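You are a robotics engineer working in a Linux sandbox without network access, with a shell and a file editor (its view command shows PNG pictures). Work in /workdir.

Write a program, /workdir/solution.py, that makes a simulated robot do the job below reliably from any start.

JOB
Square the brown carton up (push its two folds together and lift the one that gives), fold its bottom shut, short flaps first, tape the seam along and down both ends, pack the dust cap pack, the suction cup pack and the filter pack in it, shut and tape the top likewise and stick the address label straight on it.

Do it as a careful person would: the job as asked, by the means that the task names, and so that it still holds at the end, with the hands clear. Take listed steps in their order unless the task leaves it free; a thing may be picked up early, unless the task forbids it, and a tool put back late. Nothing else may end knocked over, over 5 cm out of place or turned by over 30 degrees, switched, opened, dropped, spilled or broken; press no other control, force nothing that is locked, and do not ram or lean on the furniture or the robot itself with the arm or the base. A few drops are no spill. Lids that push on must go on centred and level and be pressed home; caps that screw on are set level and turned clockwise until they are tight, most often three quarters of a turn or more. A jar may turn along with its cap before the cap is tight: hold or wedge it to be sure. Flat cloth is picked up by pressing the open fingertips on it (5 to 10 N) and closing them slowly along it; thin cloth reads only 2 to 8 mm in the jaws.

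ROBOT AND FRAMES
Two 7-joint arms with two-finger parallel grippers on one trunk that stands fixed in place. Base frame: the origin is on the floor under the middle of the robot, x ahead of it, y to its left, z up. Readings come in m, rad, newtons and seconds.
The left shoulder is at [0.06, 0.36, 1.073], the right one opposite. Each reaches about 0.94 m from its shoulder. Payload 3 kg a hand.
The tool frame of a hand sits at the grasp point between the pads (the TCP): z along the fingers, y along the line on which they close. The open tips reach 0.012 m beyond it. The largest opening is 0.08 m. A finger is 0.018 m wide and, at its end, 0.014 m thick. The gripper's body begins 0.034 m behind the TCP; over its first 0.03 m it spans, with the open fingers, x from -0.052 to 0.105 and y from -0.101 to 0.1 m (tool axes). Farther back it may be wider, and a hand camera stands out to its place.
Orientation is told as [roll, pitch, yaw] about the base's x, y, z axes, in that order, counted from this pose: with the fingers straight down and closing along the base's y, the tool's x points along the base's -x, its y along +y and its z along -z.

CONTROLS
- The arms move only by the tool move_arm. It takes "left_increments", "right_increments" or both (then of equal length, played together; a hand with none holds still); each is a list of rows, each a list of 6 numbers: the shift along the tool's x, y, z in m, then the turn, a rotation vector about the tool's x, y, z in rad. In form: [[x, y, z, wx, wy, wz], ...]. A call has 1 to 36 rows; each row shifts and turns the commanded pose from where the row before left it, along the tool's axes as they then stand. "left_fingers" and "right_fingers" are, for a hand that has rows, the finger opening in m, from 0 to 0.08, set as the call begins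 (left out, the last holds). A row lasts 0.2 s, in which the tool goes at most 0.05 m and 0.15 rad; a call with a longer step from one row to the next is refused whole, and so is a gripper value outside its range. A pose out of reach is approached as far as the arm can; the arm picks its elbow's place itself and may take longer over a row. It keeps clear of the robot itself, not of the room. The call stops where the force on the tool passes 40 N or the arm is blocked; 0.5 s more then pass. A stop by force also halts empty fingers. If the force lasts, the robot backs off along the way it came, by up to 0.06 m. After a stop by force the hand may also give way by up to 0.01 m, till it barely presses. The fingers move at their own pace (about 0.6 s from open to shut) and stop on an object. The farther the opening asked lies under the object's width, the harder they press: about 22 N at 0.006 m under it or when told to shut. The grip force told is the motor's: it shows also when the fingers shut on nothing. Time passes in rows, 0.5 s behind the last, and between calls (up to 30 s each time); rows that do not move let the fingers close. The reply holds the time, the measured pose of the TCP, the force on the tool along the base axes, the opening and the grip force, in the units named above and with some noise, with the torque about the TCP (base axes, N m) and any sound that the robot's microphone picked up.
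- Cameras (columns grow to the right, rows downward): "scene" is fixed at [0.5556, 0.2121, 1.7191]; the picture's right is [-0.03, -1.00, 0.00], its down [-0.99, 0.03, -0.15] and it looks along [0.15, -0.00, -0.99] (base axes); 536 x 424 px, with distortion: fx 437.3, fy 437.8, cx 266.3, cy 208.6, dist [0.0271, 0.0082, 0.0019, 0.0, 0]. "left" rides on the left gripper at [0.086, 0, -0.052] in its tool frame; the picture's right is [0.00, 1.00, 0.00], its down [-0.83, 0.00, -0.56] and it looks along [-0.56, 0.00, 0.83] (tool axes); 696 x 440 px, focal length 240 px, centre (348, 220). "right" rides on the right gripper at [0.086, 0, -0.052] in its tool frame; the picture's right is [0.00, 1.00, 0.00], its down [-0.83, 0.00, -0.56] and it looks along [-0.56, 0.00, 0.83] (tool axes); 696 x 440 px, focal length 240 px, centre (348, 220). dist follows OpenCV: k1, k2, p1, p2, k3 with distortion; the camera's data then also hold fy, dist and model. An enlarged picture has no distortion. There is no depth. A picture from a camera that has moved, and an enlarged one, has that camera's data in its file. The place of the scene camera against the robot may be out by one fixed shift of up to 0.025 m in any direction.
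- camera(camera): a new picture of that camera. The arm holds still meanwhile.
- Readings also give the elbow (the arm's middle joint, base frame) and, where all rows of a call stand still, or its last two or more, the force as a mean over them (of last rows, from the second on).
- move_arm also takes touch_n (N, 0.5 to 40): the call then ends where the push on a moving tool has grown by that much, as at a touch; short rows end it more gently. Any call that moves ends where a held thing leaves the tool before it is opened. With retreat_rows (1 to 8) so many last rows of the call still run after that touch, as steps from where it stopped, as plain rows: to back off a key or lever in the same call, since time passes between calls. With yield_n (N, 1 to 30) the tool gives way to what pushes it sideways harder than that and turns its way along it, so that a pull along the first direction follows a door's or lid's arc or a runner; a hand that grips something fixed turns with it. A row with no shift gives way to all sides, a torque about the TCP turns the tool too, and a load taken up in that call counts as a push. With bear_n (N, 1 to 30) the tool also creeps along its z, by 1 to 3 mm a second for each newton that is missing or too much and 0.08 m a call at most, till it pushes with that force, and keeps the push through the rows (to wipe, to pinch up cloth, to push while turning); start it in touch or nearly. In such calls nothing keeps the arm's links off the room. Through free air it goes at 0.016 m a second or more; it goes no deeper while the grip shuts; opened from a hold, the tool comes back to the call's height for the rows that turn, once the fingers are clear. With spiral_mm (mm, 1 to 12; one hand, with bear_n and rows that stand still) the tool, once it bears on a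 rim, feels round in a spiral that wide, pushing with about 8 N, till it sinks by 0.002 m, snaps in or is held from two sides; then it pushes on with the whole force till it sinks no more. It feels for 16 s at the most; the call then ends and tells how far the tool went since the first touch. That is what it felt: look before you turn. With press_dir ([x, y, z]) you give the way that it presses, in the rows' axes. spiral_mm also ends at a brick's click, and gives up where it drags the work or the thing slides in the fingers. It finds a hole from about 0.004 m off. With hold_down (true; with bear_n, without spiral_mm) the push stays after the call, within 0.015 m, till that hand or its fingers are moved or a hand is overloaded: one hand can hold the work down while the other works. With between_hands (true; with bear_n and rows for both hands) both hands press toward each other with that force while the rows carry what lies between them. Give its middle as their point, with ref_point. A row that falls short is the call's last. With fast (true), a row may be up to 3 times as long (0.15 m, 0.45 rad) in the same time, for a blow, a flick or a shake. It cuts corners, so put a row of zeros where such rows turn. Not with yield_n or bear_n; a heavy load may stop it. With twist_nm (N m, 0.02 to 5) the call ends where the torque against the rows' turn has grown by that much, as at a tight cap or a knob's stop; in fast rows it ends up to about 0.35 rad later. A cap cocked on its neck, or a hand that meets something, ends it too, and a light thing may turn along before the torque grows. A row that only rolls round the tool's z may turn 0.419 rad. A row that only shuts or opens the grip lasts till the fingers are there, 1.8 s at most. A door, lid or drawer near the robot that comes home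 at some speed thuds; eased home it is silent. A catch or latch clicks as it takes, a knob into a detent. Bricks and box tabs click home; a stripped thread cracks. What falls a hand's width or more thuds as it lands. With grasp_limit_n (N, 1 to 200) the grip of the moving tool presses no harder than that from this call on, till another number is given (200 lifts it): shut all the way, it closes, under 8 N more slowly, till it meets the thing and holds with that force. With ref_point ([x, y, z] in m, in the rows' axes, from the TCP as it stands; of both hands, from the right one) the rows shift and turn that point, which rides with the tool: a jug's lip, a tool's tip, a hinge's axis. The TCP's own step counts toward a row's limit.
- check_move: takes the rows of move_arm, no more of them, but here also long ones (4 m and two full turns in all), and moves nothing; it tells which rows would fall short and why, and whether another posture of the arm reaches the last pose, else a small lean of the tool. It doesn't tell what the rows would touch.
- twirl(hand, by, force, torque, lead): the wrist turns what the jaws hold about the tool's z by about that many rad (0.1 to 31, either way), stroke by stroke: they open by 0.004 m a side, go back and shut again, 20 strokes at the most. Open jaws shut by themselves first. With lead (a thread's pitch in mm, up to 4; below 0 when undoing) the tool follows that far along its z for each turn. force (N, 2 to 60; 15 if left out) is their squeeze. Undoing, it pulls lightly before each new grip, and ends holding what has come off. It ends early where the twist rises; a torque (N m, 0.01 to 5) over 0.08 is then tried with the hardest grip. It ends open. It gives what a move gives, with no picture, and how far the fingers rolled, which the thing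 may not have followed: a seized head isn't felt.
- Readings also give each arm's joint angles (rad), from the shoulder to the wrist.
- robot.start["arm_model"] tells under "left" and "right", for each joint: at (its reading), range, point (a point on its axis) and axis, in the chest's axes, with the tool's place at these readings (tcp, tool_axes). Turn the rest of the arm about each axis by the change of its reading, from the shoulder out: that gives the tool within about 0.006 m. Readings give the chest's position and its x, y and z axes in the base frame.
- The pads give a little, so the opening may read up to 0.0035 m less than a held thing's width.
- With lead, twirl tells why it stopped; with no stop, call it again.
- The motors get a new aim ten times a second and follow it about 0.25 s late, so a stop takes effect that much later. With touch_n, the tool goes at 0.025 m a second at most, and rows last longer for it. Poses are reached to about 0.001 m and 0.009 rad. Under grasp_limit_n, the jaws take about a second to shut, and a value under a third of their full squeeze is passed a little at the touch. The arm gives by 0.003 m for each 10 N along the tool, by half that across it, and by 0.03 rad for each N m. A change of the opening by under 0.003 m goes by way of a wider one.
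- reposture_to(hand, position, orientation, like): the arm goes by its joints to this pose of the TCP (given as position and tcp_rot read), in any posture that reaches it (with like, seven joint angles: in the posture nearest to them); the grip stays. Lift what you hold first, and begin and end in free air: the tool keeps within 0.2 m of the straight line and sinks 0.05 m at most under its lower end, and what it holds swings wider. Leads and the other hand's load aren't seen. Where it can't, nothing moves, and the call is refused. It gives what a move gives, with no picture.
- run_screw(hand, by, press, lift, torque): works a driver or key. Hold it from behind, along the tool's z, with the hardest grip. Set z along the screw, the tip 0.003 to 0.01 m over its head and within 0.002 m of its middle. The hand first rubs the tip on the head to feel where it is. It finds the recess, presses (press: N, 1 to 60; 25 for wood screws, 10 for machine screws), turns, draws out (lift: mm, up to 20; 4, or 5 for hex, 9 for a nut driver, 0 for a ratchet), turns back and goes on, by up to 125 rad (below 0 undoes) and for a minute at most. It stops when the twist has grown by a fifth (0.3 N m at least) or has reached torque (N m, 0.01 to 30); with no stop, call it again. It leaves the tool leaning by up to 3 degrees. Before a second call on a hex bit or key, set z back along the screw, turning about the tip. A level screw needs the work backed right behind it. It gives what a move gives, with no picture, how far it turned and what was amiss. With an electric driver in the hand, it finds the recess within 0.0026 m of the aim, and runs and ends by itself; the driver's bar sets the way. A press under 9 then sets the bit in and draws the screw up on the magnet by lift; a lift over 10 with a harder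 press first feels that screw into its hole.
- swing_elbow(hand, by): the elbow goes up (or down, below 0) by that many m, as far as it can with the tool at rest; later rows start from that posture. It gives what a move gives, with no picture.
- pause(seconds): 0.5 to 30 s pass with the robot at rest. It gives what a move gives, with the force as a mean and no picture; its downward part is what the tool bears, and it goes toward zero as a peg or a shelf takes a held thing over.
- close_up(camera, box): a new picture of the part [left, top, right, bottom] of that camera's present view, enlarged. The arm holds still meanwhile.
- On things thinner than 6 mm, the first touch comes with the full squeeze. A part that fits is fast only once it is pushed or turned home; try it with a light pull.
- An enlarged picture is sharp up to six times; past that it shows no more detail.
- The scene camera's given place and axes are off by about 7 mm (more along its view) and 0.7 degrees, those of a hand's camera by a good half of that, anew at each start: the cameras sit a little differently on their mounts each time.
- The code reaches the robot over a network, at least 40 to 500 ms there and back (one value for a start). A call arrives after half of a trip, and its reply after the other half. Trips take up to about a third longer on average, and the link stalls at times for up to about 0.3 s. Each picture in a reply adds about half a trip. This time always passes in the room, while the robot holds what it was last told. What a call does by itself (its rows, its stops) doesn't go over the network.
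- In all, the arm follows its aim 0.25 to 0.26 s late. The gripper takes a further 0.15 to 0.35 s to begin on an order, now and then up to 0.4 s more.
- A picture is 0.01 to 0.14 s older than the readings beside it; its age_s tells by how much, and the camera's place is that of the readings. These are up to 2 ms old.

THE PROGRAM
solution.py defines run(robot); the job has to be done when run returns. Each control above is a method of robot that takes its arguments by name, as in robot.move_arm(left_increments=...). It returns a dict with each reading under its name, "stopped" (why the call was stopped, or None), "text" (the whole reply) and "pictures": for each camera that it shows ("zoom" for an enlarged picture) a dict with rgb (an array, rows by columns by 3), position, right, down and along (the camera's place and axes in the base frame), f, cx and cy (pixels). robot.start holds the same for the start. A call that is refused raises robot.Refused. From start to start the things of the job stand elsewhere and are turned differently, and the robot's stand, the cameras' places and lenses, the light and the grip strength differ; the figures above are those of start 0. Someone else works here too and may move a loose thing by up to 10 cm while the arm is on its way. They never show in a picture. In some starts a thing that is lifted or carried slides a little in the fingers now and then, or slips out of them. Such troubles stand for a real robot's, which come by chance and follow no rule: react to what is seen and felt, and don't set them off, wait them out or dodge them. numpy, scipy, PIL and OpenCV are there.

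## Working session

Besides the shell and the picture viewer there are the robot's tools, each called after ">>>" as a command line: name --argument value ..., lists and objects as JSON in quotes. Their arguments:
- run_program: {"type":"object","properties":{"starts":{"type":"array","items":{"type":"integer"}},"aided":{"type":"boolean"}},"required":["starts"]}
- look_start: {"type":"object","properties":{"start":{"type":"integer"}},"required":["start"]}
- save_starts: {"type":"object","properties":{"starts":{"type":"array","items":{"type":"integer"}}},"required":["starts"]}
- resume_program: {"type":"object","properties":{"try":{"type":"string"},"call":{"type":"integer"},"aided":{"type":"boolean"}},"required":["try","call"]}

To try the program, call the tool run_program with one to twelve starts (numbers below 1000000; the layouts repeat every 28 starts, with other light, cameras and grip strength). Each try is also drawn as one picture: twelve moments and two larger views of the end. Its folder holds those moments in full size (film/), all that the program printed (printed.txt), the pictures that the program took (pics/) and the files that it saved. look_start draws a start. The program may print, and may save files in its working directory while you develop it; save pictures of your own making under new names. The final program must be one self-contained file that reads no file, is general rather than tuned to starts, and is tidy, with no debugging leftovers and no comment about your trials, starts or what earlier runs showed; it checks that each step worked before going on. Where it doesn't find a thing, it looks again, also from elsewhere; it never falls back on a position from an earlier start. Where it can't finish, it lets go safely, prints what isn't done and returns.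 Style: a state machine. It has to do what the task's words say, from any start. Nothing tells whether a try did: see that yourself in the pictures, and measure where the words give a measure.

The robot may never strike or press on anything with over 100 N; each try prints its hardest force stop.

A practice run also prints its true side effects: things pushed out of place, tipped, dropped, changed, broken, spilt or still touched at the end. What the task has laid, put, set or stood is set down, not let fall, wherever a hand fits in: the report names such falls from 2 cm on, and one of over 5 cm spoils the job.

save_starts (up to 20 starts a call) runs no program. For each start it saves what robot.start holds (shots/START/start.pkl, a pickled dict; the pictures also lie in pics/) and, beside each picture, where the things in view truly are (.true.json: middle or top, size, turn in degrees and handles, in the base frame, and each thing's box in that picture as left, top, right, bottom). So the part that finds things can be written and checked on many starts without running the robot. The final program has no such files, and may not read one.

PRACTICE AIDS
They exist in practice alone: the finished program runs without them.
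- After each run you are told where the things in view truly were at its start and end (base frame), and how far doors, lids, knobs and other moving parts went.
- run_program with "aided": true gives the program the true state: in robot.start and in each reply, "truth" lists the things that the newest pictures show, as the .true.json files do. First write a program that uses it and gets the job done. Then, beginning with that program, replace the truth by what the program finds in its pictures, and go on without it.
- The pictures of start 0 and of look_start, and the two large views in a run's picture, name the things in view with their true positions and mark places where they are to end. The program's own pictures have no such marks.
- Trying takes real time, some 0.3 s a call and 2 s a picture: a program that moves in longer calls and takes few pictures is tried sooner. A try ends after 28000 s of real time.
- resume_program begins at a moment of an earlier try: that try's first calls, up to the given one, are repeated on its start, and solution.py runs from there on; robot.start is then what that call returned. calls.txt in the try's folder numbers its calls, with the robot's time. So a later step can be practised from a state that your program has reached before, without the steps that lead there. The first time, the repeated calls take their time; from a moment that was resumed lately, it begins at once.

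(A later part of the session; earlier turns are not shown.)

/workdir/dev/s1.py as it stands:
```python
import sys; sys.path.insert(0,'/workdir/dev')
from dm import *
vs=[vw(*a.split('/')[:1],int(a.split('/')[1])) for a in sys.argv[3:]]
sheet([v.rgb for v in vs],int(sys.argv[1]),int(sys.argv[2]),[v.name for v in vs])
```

```bash
cd /workdir; for s in 0 5 6; do echo == $s; grep "lay_tape" runs/080_start$s/log.txt | sed 's/lay_tape>//; s/tape>//' | cut -c1-150 | head -64; done
```

```text
== 0
#165 lay_tape L(-149 -1 -1) F(0.1 -0.3 0.0) g22.0 T0.09 R(40 -9 64) F(1.1 -1.4 12.2) g50.2
#166 lay_tape L(-128 1 -1) F(-0.0 -0.6 -0.7) g22.0 T0.12 R(40 -8 64) F(0.2 -1.3 12.2) g50.2
#167 roll bear_=4.91 L(-126 1 -3) F(-4.1 0.3 0.4) g22.0 T0.60 R(40 -8 64) F(0.7 -1.2 12.5) g50.2
#168 roll bear_=4.91 L(-124 0 45) F(-4.6 0.6 1.0) g22.5 T0.55 R(40 -8 64) F(1.1 -1.6 12.1) g50.1 heard: rip, rip
#169 round_edge>roll bear_=5 L(-121 -1 55) F(-4.0 0.3 1.5) g22.4 T0.40 R(40 -8 64) F(0.7 -1.1 12.2) g50.1
#170 round_edge>roll bear_=5 L(-115 0 61) F(-4.9 0.2 3.9) g22.4 T0.39 R(40 -8 64) F(1.4 -0.8 12.2) g50.1 heard: rip
#171 round_edge>roll bear_=5 L(-107 0 61) F(-6.5 1.0 6.5) g23.4 T0.74 R(40 -8 64) F(1.7 -0.9 12.1) g50.1
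#172 roll bear_=8 L(-87 3 45) F(-10.2 11.0 6.0) g26.2 T0.70 R(41 -13 64) F(1.4 -0.2 13.7) g49.8 heard: rip {bbf=90 btf=4 fbf=90 ftf=6 lbf=90 lw=88 rbf
#173 lay_tape L(-84 1 31) F(0.1 -0.6 -0.8) g21.9 T-0.08 R(39 -6 83) F(0.4 -0.3 -0.3) g50.4 {bbf=90 fbf=90 lbf=90 lw=88 rbf=90}
#174 lay_tape L(-84 1 30) F(-0.8 0.5 0.8) g21.9 T-0.06 R(40 -72 83) F(-0.1 0.1 -0.1) g50.4
#175 lay_tape L(-84 1 30) F(0.5 0.3 0.9) g21.9 T-0.07 R(40 -72 65) F(-0.6 -0.1 5.8) g50.7
#176 lay_tape bear_=14 L(-84 1 30) F(-0.2 -0.1 -0.1) g21.9 T-0.08 R(40 -72 65) F(-0.4 0.3 13.2) g50.4
#177 roll bear_=7 L(-45 -2 -28) F(-7.8 0.9 5.3) g27.2 T0.79 R(41 -73 65) F(2.5 -1.0 13.8) g50.2 heard: rip, snap {bbf=90 btf=2 fbf=90 lbf=90 lw=87 rbf
#178 roll bear_=7 L(31 2 -43) F(-15.2 3.5 7.0) g38.1 T1.49 R(42 -74 65) F(6.2 -1.0 14.4) g49.3 {bbf=90 btf=7 fbf=90 lbf=90 lw=87 rbf=90}
#179 roll bear_=7 L(109 3 -48) F(-11.9 3.2 9.2) g38.1 T1.35 R(42 -72 64) F(3.8 1.0 15.0) g51.1 {bbf=90 fbf=90 ftf=2 lbf=90 lw=87 rbf=90}
#180 round_edge>roll bear_=5 L(118 1 -46) F(-12.7 3.4 11.5) g37.7 T1.69 R(42 -73 63) F(7.2 1.0 13.5) g51.9 {bbf=90 btf=-2 fbf=90 lbf=90 lw=87 rbf=90}
#181 round_edge>roll bear_=5 L(124 -2 -52) F(-6.5 1.5 21.0) g41.1 T1.44 R(42 -73 62) F(5.2 -0.4 13.9) g51.3 {bbf=90 btf=-2 fbf=90 lbf=90 lw=88 rbf=90}
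#182 round_edge>roll bear_=5 L(110 -3 -52) F(1.1 5.6 43.0) g53.1 T1.23 R(40 -76 63) F(-1.5 -4.5 14.2) g50.5 {bbf=90 btf=-2 fbf=90 ftf=-2 lbf=90 lw=88 
#183 roll bear_=4.91 L(94 0 -5) F(2.3 0.6 3.9) g30.3 T0.28 R(42 -74 63) F(-0.2 -2.1 14.0) g50.2 {bbf=90 btf=-2 fbf=90 lbf=90 lw=88 rbf=90}
#184 roll bear_=4.91 L(90 -1 -4) F(1.3 -0.2 3.6) g29.1 T0.35 R(41 -74 63) F(-1.0 -1.5 14.0) g50.4
#185 roll bear_=4 L(93 1 -6) F(-1.8 1.5 4.5) g27.7 T0.25 R(42 -74 63) F(1.1 -1.8 13.8) g50.6 {bbf=90 fbf=90 lbf=90 lw=88 rbf=90}
#186 roll bear_=4 L(79 -1 -8) F(-1.3 0.8 1.0) g22.0 T-0.28 R(42 -74 63) F(1.5 -1.5 14.1) g50.6
#187 roll bear_=4 L(69 -1 -5) F(0.1 0.1 0.4) g22.0 T-0.28 R(42 -74 63) F(1.3 -1.2 13.9) g50.5
#188 roll bear_=4 L(58 1 -5) F(-0.1 0.4 0.0) g22.0 T-0.21 R(42 -74 63) F(1.1 -0.9 14.2) g50.5
#189 roll bear_=4 L(47 0 -6) F(-0.4 -0.3 0.3) g22.0 T-0.25 R(42 -74 63) F(0.7 -1.2 14.0) g50.5
#190 lay_tape L(71 1 -5) F(-0.2 -0.2 0.1) g22.0 T-0.19 R(42 -74 63) F(1.3 -0.4 13.0) g50.5
#191 lay_tape L(49 220 130) F(0.4 0.1 0.3) g22.0 T-0.07 R(42 -74 63) F(1.0 -1.7 13.8) g50.7
#192 lay_tape L(50 220 130) F(0.8 0.7 -1.0) g22.0 T-0.10 R(40 -72 73) F(-0.1 -0.2 0.1) g50.5
#193 lay_tape L(50 220 130) F(0.3 -1.2 1.0) g22.0 T-0.09 R(-44 -118 193) F(-0.7 -0.2 0.1) g50.5
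== 5
#192 lay_tape L(-147 -1 -2) F(0.5 0.8 -0.2) g21.6 T0.11 R(41 -9 65) F(-2.0 -1.0 13.9) g50.0
#193 lay_tape L(-127 1 -1) F(0.0 0.6 -0.4) g21.6 T0.13 R(41 -9 65) F(-1.3 -1.5 13.7) g50.0
#194 roll bear_=6 L(-126 0 -4) F(-5.2 0.4 0.3) g21.6 T0.74 R(41 -9 65) F(0.0 -1.0 13.1) g50.0
#195 roll bear_=6 L(-126 -1 45) F(-6.0 -0.3 0.2) g21.6 T0.78 R(42 -9 64) F(1.5 -0.1 13.7) g49.9 heard: rip, rip
#196 round_edge>roll bear_=5 L(-120 -1 58) F(-3.3 0.6 2.0) g21.6 T0.25 R(42 -9 64) F(1.3 -1.0 13.3) g49.9 heard: rip
#197 round_edge>roll bear_=5 L(-109 1 63) F(-0.1 0.4 4.0) g21.6 T-0.38 R(42 -9 64) F(0.2 -0.8 13.2) g50.2 {bbf=90 fbf=90 ftf=6 lbf=90 lw=88 rbf=90}
#198 round_edge>roll bear_=5 L(-98 0 63) F(0.2 -0.3 8.0) g21.6 T-0.71 R(42 -8 64) F(0.2 -0.5 13.2) g50.2
#199 roll bear_=8 L(-92 -2 63) F(-5.8 2.6 13.1) g21.6 T-0.62 R(41 -9 64) F(1.0 0.2 10.7) g50.5 REACH (row 8: the arm would meet the robot's body; shor
#200 lay_tape L(-90 -1 63) F(-0.2 -0.8 7.2) g21.6 T-0.42 R(40 -6 80) F(0.1 0.6 -0.1) g50.6
#201 lay_tape L(-90 -1 63) F(-0.0 -0.4 8.7) g21.6 T-0.49 R(39 -71 80) F(-1.2 0.5 -0.7) g50.6
#202 lay_tape L(-90 -1 63) F(-1.2 0.1 8.4) g21.6 T-0.42 R(40 -72 65) F(-0.1 -0.1 7.9) g50.6
#203 lay_tape bear_=14 L(-90 -1 63) F(-0.4 -0.6 8.6) g21.6 T-0.47 R(40 -73 65) F(-1.0 0.1 13.1) g50.4
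#204 roll bear_=7 L(-32 1 64) F(-1.8 -1.2 9.8) g21.6 T0.01 R(40 -73 64) F(-0.4 -0.6 13.7) g50.5 heard: rip, rip, rip, rip
#205 roll bear_=7 L(39 1 64) F(-0.9 -0.7 8.4) g21.6 T0.19 R(40 -73 64) F(-0.5 -1.2 14.4) g50.5 heard: rip, rip, rip
#206 roll bear_=7 L(106 1 64) F(-0.1 -0.1 7.6) g21.6 T0.54 R(40 -73 64) F(-1.5 -1.3 15.0) g50.3 heard: rip, rip, rip, rip
#207 round_edge>roll bear_=5 L(118 1 63) F(1.7 -0.1 5.2) g21.6 T0.02 R(40 -73 64) F(-0.7 -0.4 13.9) g50.3
#208 round_edge>roll bear_=5 L(125 0 56) F(4.7 0.3 5.0) g21.6 T-0.13 R(40 -73 64) F(-1.1 -0.0 14.1) g50.6
#209 round_edge>roll bear_=5 L(126 0 55) F(8.0 0.2 10.4) g21.6 T0.66 R(40 -73 64) F(-1.1 -0.5 13.8) g50.6
#210 roll bear_=6 L(132 -2 12) F(0.8 0.4 0.3) g21.6 T-0.23 R(40 -73 64) F(-3.0 -0.4 14.1) g50.5 heard: rip
#211 roll bear_=6 L(127 2 -5) F(5.4 -0.2 -0.2) g21.6 T-0.76 R(40 -73 64) F(-3.3 -0.6 14.0) g50.5
#212 roll bear_=4 L(126 -2 -5) F(1.5 -0.2 0.2) g21.6 T-0.55 R(40 -73 64) F(-1.9 -0.5 14.6) g50.5
#213 roll bear_=4 L(126 1 -5) F(2.5 -0.2 0.2) g21.6 T-0.60 R(40 -73 64) F(-2.2 -0.2 14.1) g50.5 heard: snap
#214 lay_tape L(147 -2 -4) F(0.0 -0.9 0.3) g21.6 T-0.26 R(40 -73 64) F(-0.5 0.9 14.1) g50.5
#215 lay_tape L(50 222 130) F(-0.1 -0.5 -1.1) g21.6 T-0.07 R(40 -73 64) F(-1.5 -1.7 14.7) g50.5
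#216 lay_tape L(51 222 130) F(-0.3 0.2 0.4) g21.6 T-0.09 R(40 -72 75) F(-0.3 0.1 -0.2) g50.3
#217 lay_tape L(50 221 130) F(-0.1 0.6 0.5) g21.6 T-0.07 R(-45 -119 196) F(-0.5 -0.6 -0.3) g50.3
#408 lay_tape L(-147 7 -3) F(0.0 0.8 0.5) g21.9 T0.09 R(50 -14 64) F(-0.3 -0.3 12.0) g49.7
#409 lay_tape L(-128 7 0) F(-0.0 -0.6 0.2) g21.9 T0.12 R(50 -14 64) F(0.6 -0.9 12.0) g49.7
#410 roll bear_=6 L(-125 5 -4) F(-4.8 -0.3 0.6) g21.9 T0.68 R(50 -14 64) F(0.8 -1.3 12.4) g49.7 heard: rip
#411 roll bear_=6 L(-124 7 43) F(-6.2 -0.5 -1.0) g21.9 T0.87 R(50 -14 64) F(0.7 -1.0 11.9) g49.5 heard: snap, rip, rip
#412 round_edge>roll bear_=5 L(-117 6 56) F(-3.3 0.2 3.0) g21.9 T0.17 R(50 -14 64) F(1.5 -1.4 12.2) g49.5 heard: rip
#413 round_edge>roll bear_=5 L(-105 7 60) F(-0.4 0.1 3.3) g21.9 T-0.39 R(50 -13 64) F(1.5 -1.2 12.2) g49.5
#414 round_edge>roll bear_=5 L(-94 5 59) F(-0.1 1.6 6.9) g22.2 T-0.61 R(50 -14 64) F(-0.0 -0.8 14.4) g49.5 heard: rip
#415 roll bear_=8 L(-85 5 58) F(-1.7 0.9 10.3) g22.7 T-0.69 R(50 -13 64) F(0.3 -0.9 13.4) g49.5
#416 lay_tape L(-85 6 58) F(0.2 0.5 9.3) g22.7 T-0.52 R(49 -13 81) F(0.1 -0.9 -0.4) g49.5
#417 lay_tape L(-85 6 58) F(-0.4 -0.1 9.6) g22.7 T-0.52 R(49 -77 80) F(0.2 0.2 0.5) g49.5
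#418 lay_tape L(-85 6 58) F(0.4 -0.3 8.2) g22.7 T-0.53 R(50 -78 64) F(2.4 0.4 5.5) g49.4
#419 lay_tape bear_=14 L(-85 6 58) F(0.4 -0.5 8.4) g22.5 T-0.56 R(50 -78 63) F(-0.5 -0.1 13.0) g49.9
#420 roll bear_=7 L(-33 7 61) F(-1.7 -0.0 7.9) g22.1 T-0.02 R(50 -78 63) F(0.5 -0.3 13.9) g49.9 heard: rip, rip, rip
#421 roll bear_=7 L(39 6 61) F(-0.5 0.4 7.6) g22.1 T0.17 R(50 -78 63) F(-0.1 -0.2 13.0) g49.5 heard: rip, rip, rip, rip
#422 roll bear_=7 L(109 7 61) F(0.8 0.9 7.3) g22.1 T0.38 R(50 -78 63) F(-0.1 -0.4 13.9) g49.8 heard: rip, rip, rip
#423 round_edge>roll bear_=5 L(122 7 55) F(2.3 0.1 1.7) g22.1 T-0.45 R(50 -78 63) F(-0.6 0.2 14.2) g49.8
#424 round_edge>roll bear_=5 L(127 7 45) F(3.9 0.1 1.0) g22.1 T-0.65 R(50 -78 63) F(-0.5 -0.2 14.1) g49.8 heard: rip
#425 round_edge>roll bear_=5 L(126 7 34) F(8.3 0.9 0.4) g21.8 T-0.88 R(50 -78 63) F(-2.7 -0.1 14.6) g49.9
#426 roll bear_=6 L(125 6 20) F(7.2 0.6 1.2) g21.8 T-0.83 R(50 -78 63) F(-1.6 -0.5 14.6) g49.9 heard: rip
#427 roll bear_=6 L(125 5 -3) F(6.9 0.6 0.2) g21.8 T-0.80 R(50 -78 63) F(-1.7 0.0 14.4) g49.9 heard: rip, snap, rip
#428 roll bear_=4 L(125 6 -4) F(2.6 0.3 0.3) g21.8 T-0.67 R(50 -78 63) F(-3.0 -0.6 14.7) g49.7
#429 lay_tape L(146 6 -3) F(0.7 0.0 0.2) g21.8 T-0.24 R(50 -78 63) F(-2.6 -1.1 14.8) g49.7
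#430 lay_tape L(48 225 132) F(0.2 0.2 -0.2) g21.8 T-0.11 R(50 -78 63) F(-3.0 -1.3 15.3) g49.9 heard: snap
#431 lay_tape L(49 226 132) F(0.3 -0.4 0.1) g21.8 T-0.06 R(49 -77 73) F(0.6 -0.0 0.6) g49.7
#432 lay_tape L(49 226 132) F(0.1 -0.4 0.3) g21.8 T-0.08 R(-36 -123 194) F(-0.7 -0.0 0.2) g49.7 {bbf=90 btf=90 fbf=90 ftf=90 lbf=90 ltf=90 lw=87 rbf=9
== 6
#158 lay_tape L(-151 5 2) F(0.1 0.1 0.6) g21.8 T0.13 R(32 -12 64) F(-1.2 -0.6 13.7) g49.2
#159 lay_tape L(-130 1 1) F(-0.3 -1.2 0.9) g21.8 T0.16 R(32 -12 64) F(0.2 -0.8 12.9) g49.2
#160 roll bear_=6 L(-128 3 -2) F(-4.9 0.3 0.8) g21.8 T0.66 R(32 -12 64) F(0.5 -0.7 12.8) g49.2
#161 roll bear_=6 L(-126 2 47) F(-5.0 0.2 -0.1) g22.1 T0.77 R(32 -12 64) F(0.4 -0.5 12.2) g49.2 heard: rip, rip {bbf=90 fbf=90 ftf=7 lbf=90 lw=88 rbf=
#162 round_edge>roll bear_=5 L(-121 3 60) F(-2.6 -0.2 1.7) g22.1 T0.21 R(32 -12 64) F(1.7 -0.9 12.9) g49.2 heard: rip
#163 round_edge>roll bear_=5 L(-109 3 65) F(-0.4 0.2 3.3) g22.0 T-0.36 R(32 -12 64) F(1.0 -0.9 12.5) g49.2
#164 round_edge>roll bear_=5 L(-98 3 65) F(0.1 -0.2 7.0) g22.1 T-0.57 R(32 -12 64) F(0.4 -0.3 12.6) g49.2
#165 roll bear_=8 L(-85 2 66) F(-0.6 -0.3 10.0) g22.1 T-0.49 R(32 -12 64) F(0.6 -0.2 12.3) g49.2 heard: rip
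#166 lay_tape L(-85 2 66) F(-1.4 0.2 8.6) g22.1 T-0.33 R(32 -12 80) F(-0.5 -0.5 -0.1) g49.3
#167 lay_tape L(-85 2 66) F(0.2 -1.0 7.0) g22.1 T-0.34 R(30 -77 80) F(-0.9 -0.0 -0.2) g49.3
#168 lay_tape L(-84 2 66) F(0.4 -0.9 9.6) g22.1 T-0.49 R(31 -77 65) F(-1.7 0.5 9.0) g49.8 {bbf=90 btf=2 fbf=90 ftf=7 lbf=90 lw=88 rbf=90}
#169 lay_tape bear_=14 L(-84 2 66) F(-0.3 -0.6 8.9) g22.1 T-0.46 R(31 -78 64) F(-1.7 0.4 13.4) g49.6
#170 roll bear_=7 L(-31 3 66) F(-0.9 -0.5 9.9) g21.8 T-0.05 R(31 -78 64) F(-1.8 -0.3 14.6) g49.8 heard: rip, rip, rip {bbf=90 btf=3 fbf=90 ftf=7 lbf=9
#171 roll bear_=7 L(40 4 66) F(-0.2 0.4 10.2) g21.8 T0.17 R(31 -78 64) F(-0.8 0.0 14.4) g49.9 heard: rip, rip, rip
#172 roll bear_=7 L(109 3 66) F(-0.7 -0.4 9.0) g21.8 T0.58 R(32 -78 64) F(-0.3 0.2 13.6) g49.8 heard: rip, rip, rip, rip
#173 round_edge>roll bear_=5 L(123 4 62) F(2.0 -0.3 2.8) g21.8 T-0.32 R(32 -78 64) F(-1.9 -0.7 13.8) g49.9
#174 round_edge>roll bear_=5 L(127 3 57) F(4.0 0.1 4.3) g21.8 T-0.08 R(32 -78 64) F(-1.3 -0.9 14.7) g49.9
#175 round_edge>roll bear_=5 L(130 4 42) F(6.3 -0.3 0.8) g22.1 T-0.82 R(31 -78 64) F(-2.6 -0.2 14.8) g50.0 heard: rip {bbf=90 btf=2 fbf=90 ftf=7 lbf=9
#176 roll bear_=6 L(129 3 21) F(6.3 0.2 -0.8) g22.1 T-0.85 R(31 -78 64) F(-3.1 -0.3 14.2) g49.8 heard: rip
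#177 roll bear_=6 L(129 2 -3) F(5.3 -0.5 0.7) g22.1 T-0.76 R(31 -78 64) F(-2.7 0.5 15.0) g49.8 heard: rip
#178 roll bear_=4 L(127 3 0) F(1.7 -0.2 0.2) g22.1 T-0.64 R(31 -78 64) F(-2.5 0.3 14.6) g50.0
#179 roll bear_=4 L(127 2 -1) F(1.9 -0.1 0.6) g22.1 T-0.70 R(31 -78 64) F(-2.1 -0.0 14.6) g50.0 heard: snap
#180 lay_tape L(149 2 -1) F(0.8 -0.4 0.2) g22.1 T-0.25 R(31 -78 64) F(-2.3 -0.3 15.0) g50.0
#181 lay_tape L(47 224 132) F(0.4 0.0 -0.6) g22.1 T-0.09 R(31 -78 64) F(-1.4 -0.8 14.0) g49.9
#182 lay_tape L(48 224 132) F(0.5 -1.3 0.6) g21.9 T-0.09 R(30 -77 75) F(0.0 1.6 0.1) g49.5 {bbf=90 fbf=90 ftf=7 lbf=90 lw=88 rbf=90}
#183 lay_tape L(48 224 132) F(0.5 -0.4 -0.8) g21.9 T-0.06 R(-53 -125 193) F(1.2 1.0 -0.8) g49.5
#402 lay_tape L(-148 0 -1) F(1.1 -0.5 0.3) g21.7 T0.12 R(51 -17 63) F(-0.2 -1.1 13.5) g49.7
#403 lay_tape L(-130 -3 -4) F(-3.1 0.2 0.0) g21.7 T0.38 R(51 -17 63) F(0.1 -1.9 13.2) g49.7
#404 roll bear_=6 L(-129 0 -4) F(-5.7 -0.5 0.4) g22.1 T0.77 R(51 -17 63) F(0.5 -1.8 12.8) g49.7 heard: rip
#405 roll bear_=6 L(-128 0 45) F(-4.5 -0.4 0.0) g22.0 T0.76 R(51 -17 63) F(1.8 -1.6 13.6) g49.7 heard: snap, rip, rip
#406 round_edge>roll bear_=5 L(-124 1 57) F(-2.0 0.1 1.3) g21.8 T0.20 R(51 -17 63) F(1.2 -1.2 12.9) g49.7 heard: rip
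#407 round_edge>roll bear_=5 L(-114 0 64) F(-1.0 -0.1 3.5) g21.8 T-0.27 R(51 -17 63) F(-0.5 -1.9 13.2) g49.7
#408 round_edge>roll bear_=5 L(-103 0 64) F(-0.0 -0.2 7.6) g21.8 T-0.57 R(51 -17 63) F(0.1 -2.1 13.2) g49.7
#409 roll bear_=8 L(-91 -1 63) F(-16.4 4.8 12.4) g22.4 T-0.74 R(51 -17 63) F(-3.0 2.0 11.5) g50.0 heard: rip
#410 lay_tape R(50 -14 78) F(0.0 -0.7 -1.1) g49.8
#411 lay_tape L(-85 1 63) F(-1.1 0.3 8.9) g22.3 T-0.39 R(49 -80 79) F(0.4 -0.7 0.0) g49.8
#412 lay_tape L(-85 0 63) F(-1.3 0.5 11.4) g22.3 T-0.48 R(50 -81 64) F(0.9 1.4 10.2) g49.8
#413 lay_tape bear_=14 L(-85 0 63) F(0.0 0.4 8.1) g22.3 T-0.50 R(50 -82 63) F(-0.5 1.7 13.7) g50.1
#414 roll bear_=7 L(-33 -1 64) F(-0.6 -0.4 10.5) g22.0 T-0.00 R(50 -82 63) F(-0.4 1.3 13.7) g50.1 heard: rip, rip, rip
#415 roll bear_=7 L(40 1 64) F(0.3 -0.3 7.8) g22.0 T0.07 R(50 -82 63) F(-0.7 0.2 14.0) g50.0 heard: rip, rip, rip, rip
#416 roll bear_=7 L(102 0 64) F(-0.4 -0.0 9.0) g22.0 T0.56 R(50 -82 63) F(-0.1 0.3 14.2) g50.0 heard: rip, rip, rip
#417 round_edge>roll bear_=5 L(113 1 64) F(0.3 0.0 6.0) g22.0 T0.31 R(50 -82 63) F(-0.3 -0.4 14.6) g50.0
#418 round_edge>roll bear_=5 L(116 -1 60) F(0.9 0.7 9.4) g22.2 T0.95 R(50 -82 63) F(-0.3 0.2 13.9) g50.0
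#419 round_edge>roll bear_=5 L(105 0 51) F(0.3 -0.0 8.6) g22.9 T1.06 R(50 -82 63) F(-0.5 0.0 14.2) g50.0
#420 roll bear_=6 L(99 1 21) F(0.7 -0.2 8.5) g27.3 T1.26 R(50 -82 63) F(0.2 0.3 13.3) g50.0 heard: rip
#421 roll bear_=6 L(92 0 1) F(2.0 0.6 12.5) g29.7 T2.00 R(50 -82 63) F(0.5 -0.4 14.3) g50.0 heard: rip
#422 roll bear_=4 L(106 -1 1) F(-1.2 1.2 15.2) g32.7 T2.32 R(50 -82 63) F(0.3 -0.4 13.8) g50.0
#423 roll bear_=4 L(110 -1 -2) F(0.7 2.0 18.5) g34.7 T2.72 R(50 -82 63) F(0.0 -0.3 13.9) g50.0
#424 roll bear_=4 L(116 1 -2) F(1.6 3.8 23.1) g36.2 T3.35 R(50 -82 63) F(-1.0 -0.3 13.3) g50.1
#425 roll bear_=4 L(129 -2 -2) F(2.9 5.4 27.7) g38.2 T3.54 R(50 -83 63) F(-1.4 -1.1 13.7) g50.1
#426 roll bear_=4 L(140 -2 -2) F(1.0 3.3 28.1) g40.4 T3.92 R(49 -83 63) F(-1.6 -1.1 13.7) g50.1
#427 lay_tape L(166 -2 -4) F(-1.7 0.3 23.6) g41.5 T3.53 R(50 -83 63) F(-2.3 -1.8 14.5) g49.8
#428 lay_tape L(51 222 113) F(-0.1 0.9 0.3) g21.9 T-0.08 R(50 -82 63) F(-2.3 -1.3 15.3) g50.1 heard: snap
#429 lay_tape L(51 222 113) F(-0.1 -0.5 0.0) g21.9 T-0.05 R(48 -80 76) F(-0.5 0.2 0.6) g50.2
#430 lay_tape L(51 222 113) F(-0.2 -0.2 -0.6) g21.9 T-0.06 R(-39 -131 195) F(-0.0 -0.2 0.4) g50.2
```

```bash
cd /workdir; grep -h "REACH" runs/08*/log.txt | sed 's/ L(.*REACH/ REACH/; s/ R(.*REACH/ REACH/' | cut -c1-220 | head -30; grep -h "TROUBLE" runs/080*/log.txt | cut -c1-160; nproc; free -g | head -2
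```

```text
#142 shut>cover_short_flaps bear_=10 REACH (row 7: the arm would meet the robot's body; short by 0.0 m and 0.0 rad) {bbf=32 lbf=91 lw=88 rbf=91}
#199 tape>lay_tape>roll bear_=8 REACH (row 8: the arm would meet the robot's body; short by 0.001 m and 0.0 rad)
#315 pack>hover>travel REACH (row 18: joint 1 at its end (1 is at the shoulder); short by 0.012 m and 0.052 rad)
#305 track>look_at>travel REACH (row 20: the arm would meet the other arm; short by 0.013 m and 0.035 rad)
TROUBLE #223 check_tape the carton is not to be seen clearly
TROUBLE #248 shut_again the carton is not to be seen clearly
TROUBLE #273 shut_again the carton is not to be seen clearly
TROUBLE #298 shut_again the carton is not to be seen clearly
TROUBLE #323 shut_again the carton is not to be seen clearly
TROUBLE #57 square_carton stopped in row 4 (right hand): the force on the tool passed its limit at 40 N (the readings are from after the stop); the commanded po
TROUBLE #84 check_square the carton is not to be seen clearly
TROUBLE #124 square_carton stopped in row 3 (left hand): the force on the tool passed its limit at 40 N (the readings are from after the stop); the commanded po
TROUBLE #151 check_square the carton is not to be seen clearly
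TROUBLE #164 align_carton the flat carton is not to be seen
TROUBLE #177 align_carton the flat carton is not to be seen
TROUBLE #190 align_carton the flat carton is not to be seen
TROUBLE #203 align_carton the flat carton is not to be seen
TROUBLE #20 align_carton stopped in row 5 (left hand): the held thing left the tool; the commanded pose is now the measured one
TROUBLE #315 pack a pose was out of reach
TROUBLE #283 pack stopped in row 5 (left hand): the held thing left the tool; the commanded pose is now the measured one
TROUBLE #305 pack a pose was out of reach
TROUBLE #147 shut stopped in row 6 (left hand): the arm was blocked (hand on something outside); the commanded pose is now the measured one
TROUBLE #195 shut_again the carton is not to be seen clearly
TROUBLE #202 shut_again stopped in row 15 (right hand): the force on the tool passed its limit at 42 N (the readings are from after the stop); the commanded pos
TROUBLE #229 shut_again the carton is not to be seen clearly
TROUBLE #248 shut_again stopped in row 13 (right hand): the force on the tool passed its limit at 41 N (the readings are from after the stop); the commanded pos
2
               total        used        free      shared  buff/cache   available
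Mem:               3           0           3           0           0           3
```

```bash
cd /workdir; grep -n "label_hold\|lay_label\|take_label" runs/080_start3/log.txt | cut -c1-170; grep -n "label_hold.*camera" runs/080_start[56]/log.txt | cut -c1-100; grep -n "cover_short\|fold_long\|fold_short" runs/080_start8/log.txt | cut -c1-230 | head -24
```

```text
464:== #395 take_label_off t=1204 real=1671
469:#399 take_label_off>withdraw>travel L(105 366 306) F(-0.4 0.1 0.1) g79.8
473:#402 take_label_off>take_label R(-17 -276 41) F(-0.4 -0.2 -0.4) g55.9
474:#403 take_label_off>take_label R(18 -295 43) F(0.6 0.2 1.0) g55.9
475:#404 take_label_off>take_label>grip R(17 -295 42) F(-0.4 0.1 0.3) g0.4
476:#405 take_label_off>take_label R(-8 -282 50) F(0.3 0.7 0.0) g0.4
477:#406 take_label_off>take_label R(-60 -249 125) F(0.1 -0.6 -0.3) g0.4
479:#407 stick_label>label_hold>travel R(-70 -29 172) F(-0.2 0.5 0.2) g0.4
480:#408 stick_label>label_hold>travel L(71 -27 255) F(-0.7 -0.2 0.6) g79.8
481:#409 stick_label>label_hold camera
482:#410 stick_label>label_hold camera
483:#411 stick_label>label_hold L(72 75 254) F(-0.1 -0.5 0.5) g79.8
484:#412 stick_label>lay_label>travel L(37 99 89) F(0.2 0.1 -0.2) g1.5
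485:#413 stick_label>lay_label R(-35 -29 152) F(-0.5 0.5 1.0) g0.4
486:#414 stick_label>lay_label R(-42 -27 87) F(0.3 -0.5 0.3) g0.4
487:#415 stick_label>lay_label>press L(35 -24 73) F(-2.0 0.4 8.3) g1.5
488:#416 stick_label>lay_label>press bear_=8 L(34 -24 73) F(-0.9 0.9 8.1) g1.5
489:#417 stick_label>lay_label>grip L(34 -24 73) F(-1.2 0.6 8.2) g1.5 R(-43 -27 86) F(0.1 0.5 -0.3) g12.3
490:#418 stick_label>lay_label L(34 -24 73) F(-1.0 0.5 8.6) g1.5 R(-59 -27 105) F(-0.1 -0.3 0.7) g12.3
491:#419 stick_label>lay_label L(34 -24 73) F(-1.0 -0.7 7.6) g1.5 R(-158 -127 152) F(0.1 0.1 -0.9) g12.3
492:#420 stick_label>lay_label L(33 -23 85) F(0.9 -0.6 -0.5) g1.5
493:#421 stick_label>lay_label>press L(2 -22 74) F(0.6 -1.4 9.4) g1.5
494:#422 stick_label>lay_label>press bear_=8 L(1 -22 74) F(-0.6 -1.2 8.3) g1.5
495:#423 stick_label>lay_label L(1 -21 85) F(0.3 -0.2 -0.1) g1.5
496:#424 stick_label>lay_label>press L(-37 -21 73) F(-2.2 -0.1 10.4) g1.5
497:#425 stick_label>lay_label>press bear_=8 L(-37 -21 73) F(-1.8 0.7 8.4) g1.5
498:#426 stick_label>lay_label L(-37 -20 91) F(-0.2 0.0 0.2) g1.5
runs/080_start5/log.txt:557:#464 stick_label>label_hold camera
runs/080_start5/log.txt:558:#465 stick_label>label_hold camera
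runs/080_start6/log.txt:552:#461 stick_label>label_hold camera
runs/080_start6/log.txt:553:#462 stick_label>label_hold camera
169:#136 shut>fold_short_flaps L(178 -4 103) F(-0.5 -0.6 -0.4) g80.1 R(-183 -1 101) F(0.3 -0.4 0.1) g79.9
170:#137 shut>fold_short_flaps L(125 2 27) F(-3.0 0.8 5.5) g80.1 R(-121 0 30) F(2.7 1.0 4.1) g79.9 {lbf=133 lw=88 rbf=114}
171:#138 shut>fold_short_flaps pause L(125 2 27) F(-1.5 0.3 5.3) g80.1 {lbf=134 lw=88 rbf=115}
172:#139 shut>fold_short_flaps L(132 1 76) F(0.3 -0.2 -0.7) g80.1 R(-131 0 74) F(-0.1 0.6 -0.8) g79.9 {lbf=80 lw=88 rbf=68}
173:#140 shut>fold_short_flaps L(130 2 162) F(-0.7 0.3 -0.2) g80.1 R(-132 5 165) F(-0.1 -0.6 0.3) g79.9
174:#141 shut>cover_short_flaps R(48 -113 131) F(0.3 0.8 -0.8) g2.5
175:#142 shut>cover_short_flaps L(1 56 105) F(-0.8 -0.4 0.1) g80.1
176:#143 shut>cover_short_flaps L(0 57 61) F(0.8 -0.5 1.7) g80.0 {lbf=90 lw=88 rbf=89}
177:#144 shut>cover_short_flaps R(47 -91 134) F(-0.3 1.2 -0.2) g2.5 {lbf=89 lw=88 rbf=89}
178:#145 shut>cover_short_flaps bear_=10 R(47 -91 128) F(-0.1 0.3 6.3) g2.5
179:#146 shut>cover_short_flaps bear_=10 R(48 -76 115) F(-0.4 -2.6 3.6) g2.4 {bbf=8 ftf=2 lbf=90 lw=87 rbf=89}
180:#147 shut>cover_short_flaps bear_=10 R(46 -71 103) F(-0.8 -1.1 1.1) g2.3 STOP stopped in row 6 (left hand): the arm was blocked (hand on something o {bbf=5 ftf=3 lbf=89 lw=87 rbf=89}
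257:#201 shut_again>fold_long_flaps L(48 97 120) F(-0.2 0.7 0.2) g29.6
258:#202 shut_again>fold_long_flaps R(50 -42 109) F(-2.2 -1.0 5.3) g1.3 STOP stopped in row 15 (right hand): the force on the tool passed its limit {lbf=80 lw=89 rbf=68}
326:#247 shut_again>fold_long_flaps L(52 96 116) F(0.0 1.1 0.0) g30.1
327:#248 shut_again>fold_long_flaps R(48 -43 110) F(-0.8 0.8 3.6) g2.9 STOP stopped in row 13 (right hand): the force on the tool passed its limit {lbf=80 lw=90 rbf=68}
```

```bash
cd /workdir; python3 dev/s1.py 2 696 080s3/409 080s3/410 080s5/464 080s6/461; for s in 0 3 5 6; do grep "cover_short" runs/080_start$s/log.txt | cut -c1-170 | sed -n 4,7p; done
```

```text
#139 shut>cover_short_flaps L(0 56 59) F(-0.8 0.6 2.9) g79.6 R(46 -89 132) F(-0.2 -1.6 -0.4) g1.7 {bbf=3 lbf=91 lw=88 rbf=92}
#140 shut>cover_short_flaps bear_=10 R(47 -89 131) F(-0.6 -0.3 8.2) g2.4
#141 shut>cover_short_flaps bear_=10 R(47 -71 128) F(-4.3 -2.3 10.7) g2.7 {bbf=16 lbf=91 lw=88 rbf=91}
#142 shut>cover_short_flaps bear_=10 L(0 56 59) F(0.3 1.0 2.7) g79.6 R(47 -54 119) F(0.5 0.0 9.6) g2.2 REACH (row 7: the arm would meet the robot's body; short by 0.0 m a
#131 shut>cover_short_flaps R(45 -88 132) F(-0.6 -0.7 0.7) g2.0 {bbf=2 lbf=93 lw=87 rbf=93}
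#132 shut>cover_short_flaps bear_=10 R(45 -88 131) F(-0.4 -0.3 8.0) g2.0 {lbf=92 lw=87 rbf=93}
#133 shut>cover_short_flaps bear_=10 R(45 -71 128) F(-1.3 -1.9 10.5) g2.1 {bbf=14 lbf=92 lw=88 rbf=93}
#134 shut>cover_short_flaps bear_=10 R(45 -52 119) F(-0.4 0.3 10.2) g2.1 {bbf=32 lbf=92 lw=88 rbf=93}
#157 shut>cover_short_flaps R(48 -89 133) F(-0.5 0.4 -0.2) g1.9 {bbf=2 lbf=92 lw=87 rbf=92}
#158 shut>cover_short_flaps bear_=10 R(48 -89 132) F(-0.7 -0.3 7.9) g2.0 {lbf=91 lw=87 rbf=92}
#159 shut>cover_short_flaps bear_=10 R(48 -71 129) F(-2.4 -1.9 11.3) g2.2 {bbf=15 lbf=91 lw=87 rbf=92}
#160 shut>cover_short_flaps bear_=10 R(48 -52 120) F(-1.1 0.3 9.3) g2.2 {bbf=32 lbf=91 lw=88 rbf=92}
#132 shut>cover_short_flaps L(3 58 57) F(0.1 -0.2 2.9) g79.7 R(47 -89 132) F(-0.3 -0.9 0.0) g2.6 {bbf=3 lbf=92 lw=87 rbf=95}
#133 shut>cover_short_flaps bear_=10 R(47 -88 131) F(-1.2 -0.7 8.4) g2.8 {bbf=3 lbf=92 lw=88 rbf=95}
#134 shut>cover_short_flaps bear_=10 R(47 -71 128) F(-2.1 -2.4 10.1) g2.8 {bbf=16 lbf=92 lw=88 rbf=95}
#135 shut>cover_short_flaps bear_=10 L(2 58 57) F(0.9 0.6 3.0) g79.7 R(47 -52 118) F(-0.4 0.0 10.1) g2.7 {bbf=33 lbf=92 lw=88 rbf=95}
```

View /workdir/view/a.png

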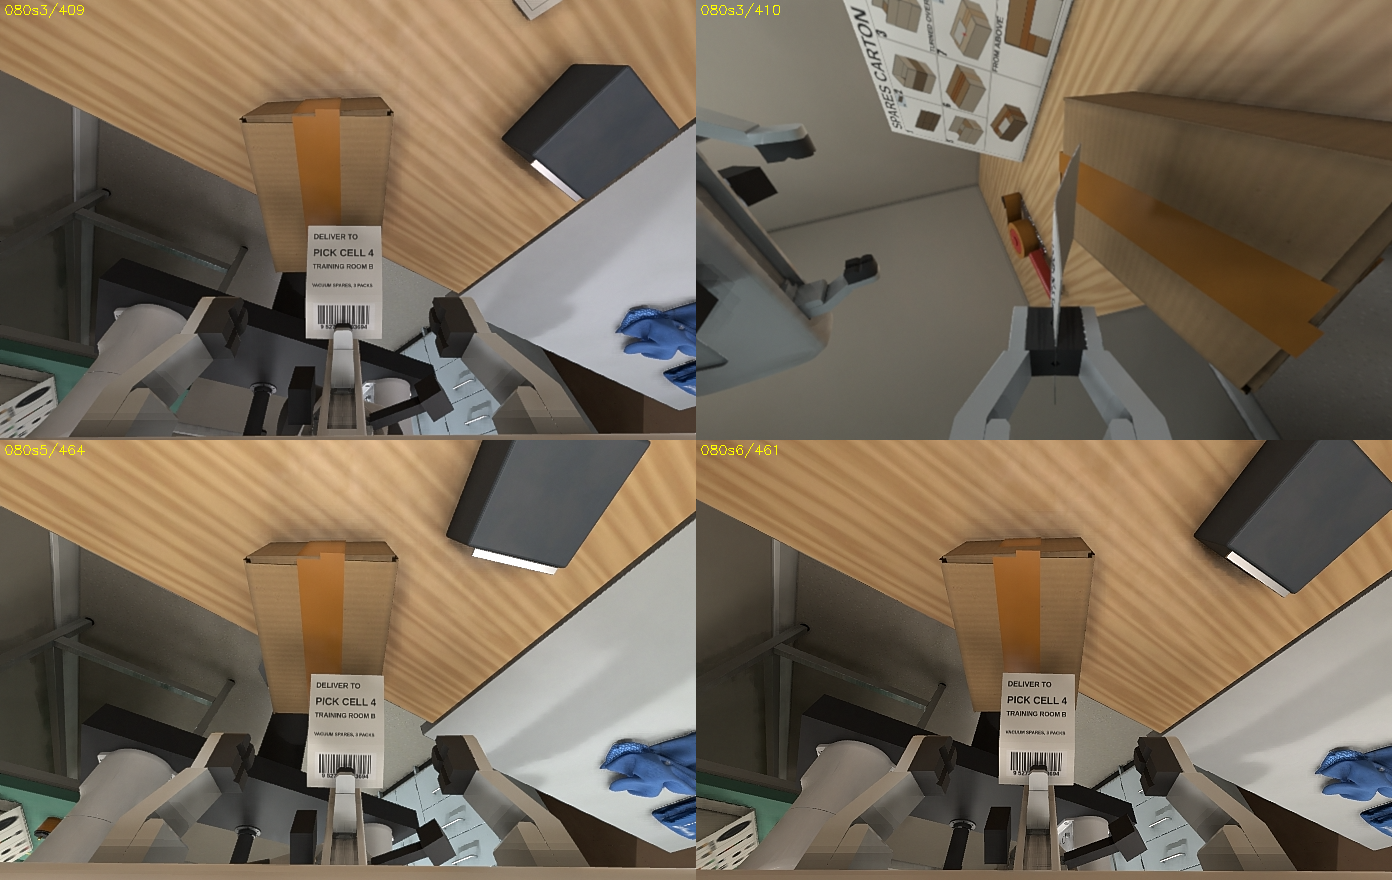

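```bash
cd /workdir; sed -n 160,168p runs/080_start8/log.txt | cut -c1-200; grep -n "square_carton\|push_open" runs/080_start23/log.txt | sed 's/square_carton>//' | cut -c1-190 | head -24; grep "push_open" runs/080_start3/log.txt | sed 's/square_carton>//' | cut -c1-150 | sed -n 6,24p
```

```text
#129 turn_to_work>bring>carry bear_=7 L(-77 63 4) F(-3.5 5.6 0.7) g40.0 R(20 -98 3) F(2.9 -5.9 0.2) g39.9
#130 turn_to_work>bring>carry bear_=7 L(-76 63 2) F(-2.8 5.8 1.0) g40.0 R(20 -97 1) F(2.4 -6.4 3.1) g39.9
#131 turn_to_work>bring>carry L(-81 70 2) F(0.4 0.4 0.2) g40.0 R(23 -102 -1) F(0.2 0.2 0.6) g39.9
#132 turn_to_work>bring>carry L(-97 96 92) F(-0.1 0.3 1.0) g40.0 R(37 -127 88) F(-0.0 -0.2 0.1) g39.9
#133 track>look_at>travel L(3 121 284) F(0.0 0.2 0.0) g80.1 R(-64 -121 284) F(0.1 0.3 0.3) g79.9
#134 find_carton>track>look_at camera
#135 find_carton>track>look_at camera
FIT #135 carton_in  2 [0.676 0.152] 32.0 [0.29] cpu 2.7 guess [-0.  3.  0.] open 0.247 skew 3.2 err [ 0.7  0.8 -0.4]
== #135 shut t=351 real=392
59:== #40 square_carton t=96 real=118
60:#41 push_open L(619 442 773) F(-0.3 0.4 -0.5) g79.6 R(635 70 763) F(-0.3 0.1 -0.6) g39.9
61:#42 push_open touch=2 L(620 440 761) F(0.1 -0.2 0.1) g79.6
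62:#43 push_open L(620 441 763) F(0.5 -0.1 0.3) g79.6
63:#44 push_open touch=2 R(634 71 755) F(0.3 -0.9 0.4) g39.9
64:#45 push_open R(634 71 759) F(-0.7 -0.3 1.0) g39.9
65:#46 push_open L(621 418 764) F(-0.2 8.4 -0.1) g80.1 R(636 76 758) F(0.5 -9.5 1.2) g40.3
66:#47 push_open L(620 417 767) F(1.1 8.7 1.1) g80.1 R(636 76 758) F(-0.6 -8.4 0.7) g40.3
67:#48 push_open L(621 413 774) F(-0.2 12.1 -0.4) g80.1 R(637 75 758) F(-0.2 -9.3 2.7) g40.3
68:#49 push_open L(620 411 788) F(-0.7 16.6 0.3) g80.2 R(637 73 759) F(0.3 -14.2 3.8) g40.3
69:#50 push_open L(620 409 800) F(0.0 16.4 2.0) g80.2 R(638 73 758) F(-2.1 -16.4 5.1) g40.3
70:#51 push_open L(621 407 814) F(-0.3 20.7 2.6) g80.2 R(638 72 758) F(-1.8 -17.7 4.5) g40.3
71:#52 push_open L(621 403 826) F(-0.8 15.3 2.4) g80.1 R(638 72 758) F(-0.6 -16.1 3.8) g40.3 {lw=16}
72:#53 push_open L(622 398 842) F(-0.7 15.6 3.6) g80.1 R(638 72 758) F(0.7 -16.2 4.7) g40.3 {lw=20}
73:#54 push_open L(622 392 862) F(1.2 11.1 3.5) g80.1 R(638 72 758) F(0.6 -13.5 2.5) g40.3 {lw=26}
74:#55 push_open L(623 383 885) F(0.5 8.1 4.3) g80.1 R(638 74 759) F(0.7 -11.8 3.0) g40.2 {lw=32}
75:#56 push_open L(624 365 911) F(-0.7 8.8 5.8) g80.1 R(637 74 758) F(0.4 -10.9 3.4) g40.2 {lw=40}
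76:#57 push_open L(623 352 928) F(-0.3 1.6 0.9) g80.0 R(638 75 760) F(-0.8 -2.1 3.6) g40.2 STOP stopped in row 4 (right hand): the force on the tool passed its limit  {lw=44}
77:TROUBLE #57 square_carton stopped in row 4 (right hand): the force on the tool passed its limit at 40 N (the readings are from after the stop); the commanded pose is now the measured one
78:square_carton: stopped in row 4 (right hand): the force on the tool passed its limit at 40 N (the readings are from after the stop); the commanded pose is now the measured one
145:== #101 square_carton t=259 real=300
146:#102 push_open L(636 446 772) F(0.3 0.2 -1.2) g79.7 R(620 78 765) F(0.6 -0.3 -0.5) g40.1
147:#103 push_open touch=2 L(636 443 762) F(-0.1 0.8 0.1) g79.7
148:#104 push_open L(636 443 763) F(0.5 -0.5 0.5) g79.7
#68 push_open L(635 425 764) F(1.0 13.8 0.9) g79.7 R(635 83 758) F(-0.5 -11.5 2.4) g40.2
#69 push_open L(634 422 769) F(1.3 14.0 0.6) g79.7 R(635 82 758) F(-0.4 -12.4 1.5) g40.0
#70 push_open L(633 419 777) F(0.7 16.0 -0.3) g79.7 R(636 81 758) F(-1.0 -14.9 2.6) g40.0
#71 push_open L(634 418 789) F(1.3 19.1 1.0) g79.7 R(636 80 758) F(-2.3 -15.9 3.5) g40.0
#72 push_open L(634 417 801) F(0.6 16.5 1.3) g79.7 R(636 80 758) F(-0.5 -16.9 2.1) g40.0
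#73 push_open L(634 414 814) F(1.6 18.3 2.7) g79.7 R(636 80 758) F(-1.4 -19.1 4.1) g40.0 {lw=13}
#74 push_open L(634 411 826) F(1.3 19.3 4.4) g79.7 R(636 79 758) F(-2.2 -18.7 3.6) g40.0 {lw=16}
#75 push_open L(634 407 842) F(0.9 16.4 3.6) g79.7 R(636 79 758) F(-1.2 -18.2 4.1) g40.0 {lw=20}
#76 push_open L(634 401 863) F(1.1 11.9 3.8) g79.6 R(636 81 759) F(0.4 -13.5 3.7) g40.0 {lw=26}
#77 push_open L(634 392 884) F(0.8 9.1 2.8) g79.6 R(636 82 759) F(-0.6 -11.8 4.0) g40.0 {lw=32}
#78 push_open L(634 375 910) F(-0.4 7.6 4.6) g79.6 R(635 84 759) F(0.3 -10.7 2.8) g40.0 {lw=40}
#79 push_open L(636 354 934) F(0.5 5.7 3.4) g79.6 R(635 85 758) F(-0.3 -9.0 1.7) g40.0 {lw=49}
#80 push_open L(635 326 954) F(-0.4 3.4 4.0) g79.6 R(635 85 760) F(-0.2 -6.2 2.7) g40.0 {lw=58}
#81 push_open L(635 297 966) F(1.4 4.6 5.9) g79.6 R(635 85 760) F(0.7 -8.6 4.7) g40.3 {lw=67}
#82 push_open L(634 270 975) F(-0.1 1.9 1.7) g79.6 R(634 87 760) F(-0.1 -5.3 4.4) g39.6 {lw=75}
#83 push_open L(634 247 978) F(-0.2 2.4 4.5) g79.6 R(634 87 760) F(0.5 -3.7 3.1) g39.6 {lw=82}
#84 push_open bear_=8 L(634 246 977) F(-0.8 2.5 6.8) g79.6 R(634 87 760) F(0.3 -4.1 3.5) g39.6
#85 push_open L(634 246 978) F(-0.5 0.9 8.7) g79.6 R(634 -11 874) F(-0.2 0.2 -0.6) g39.6
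```

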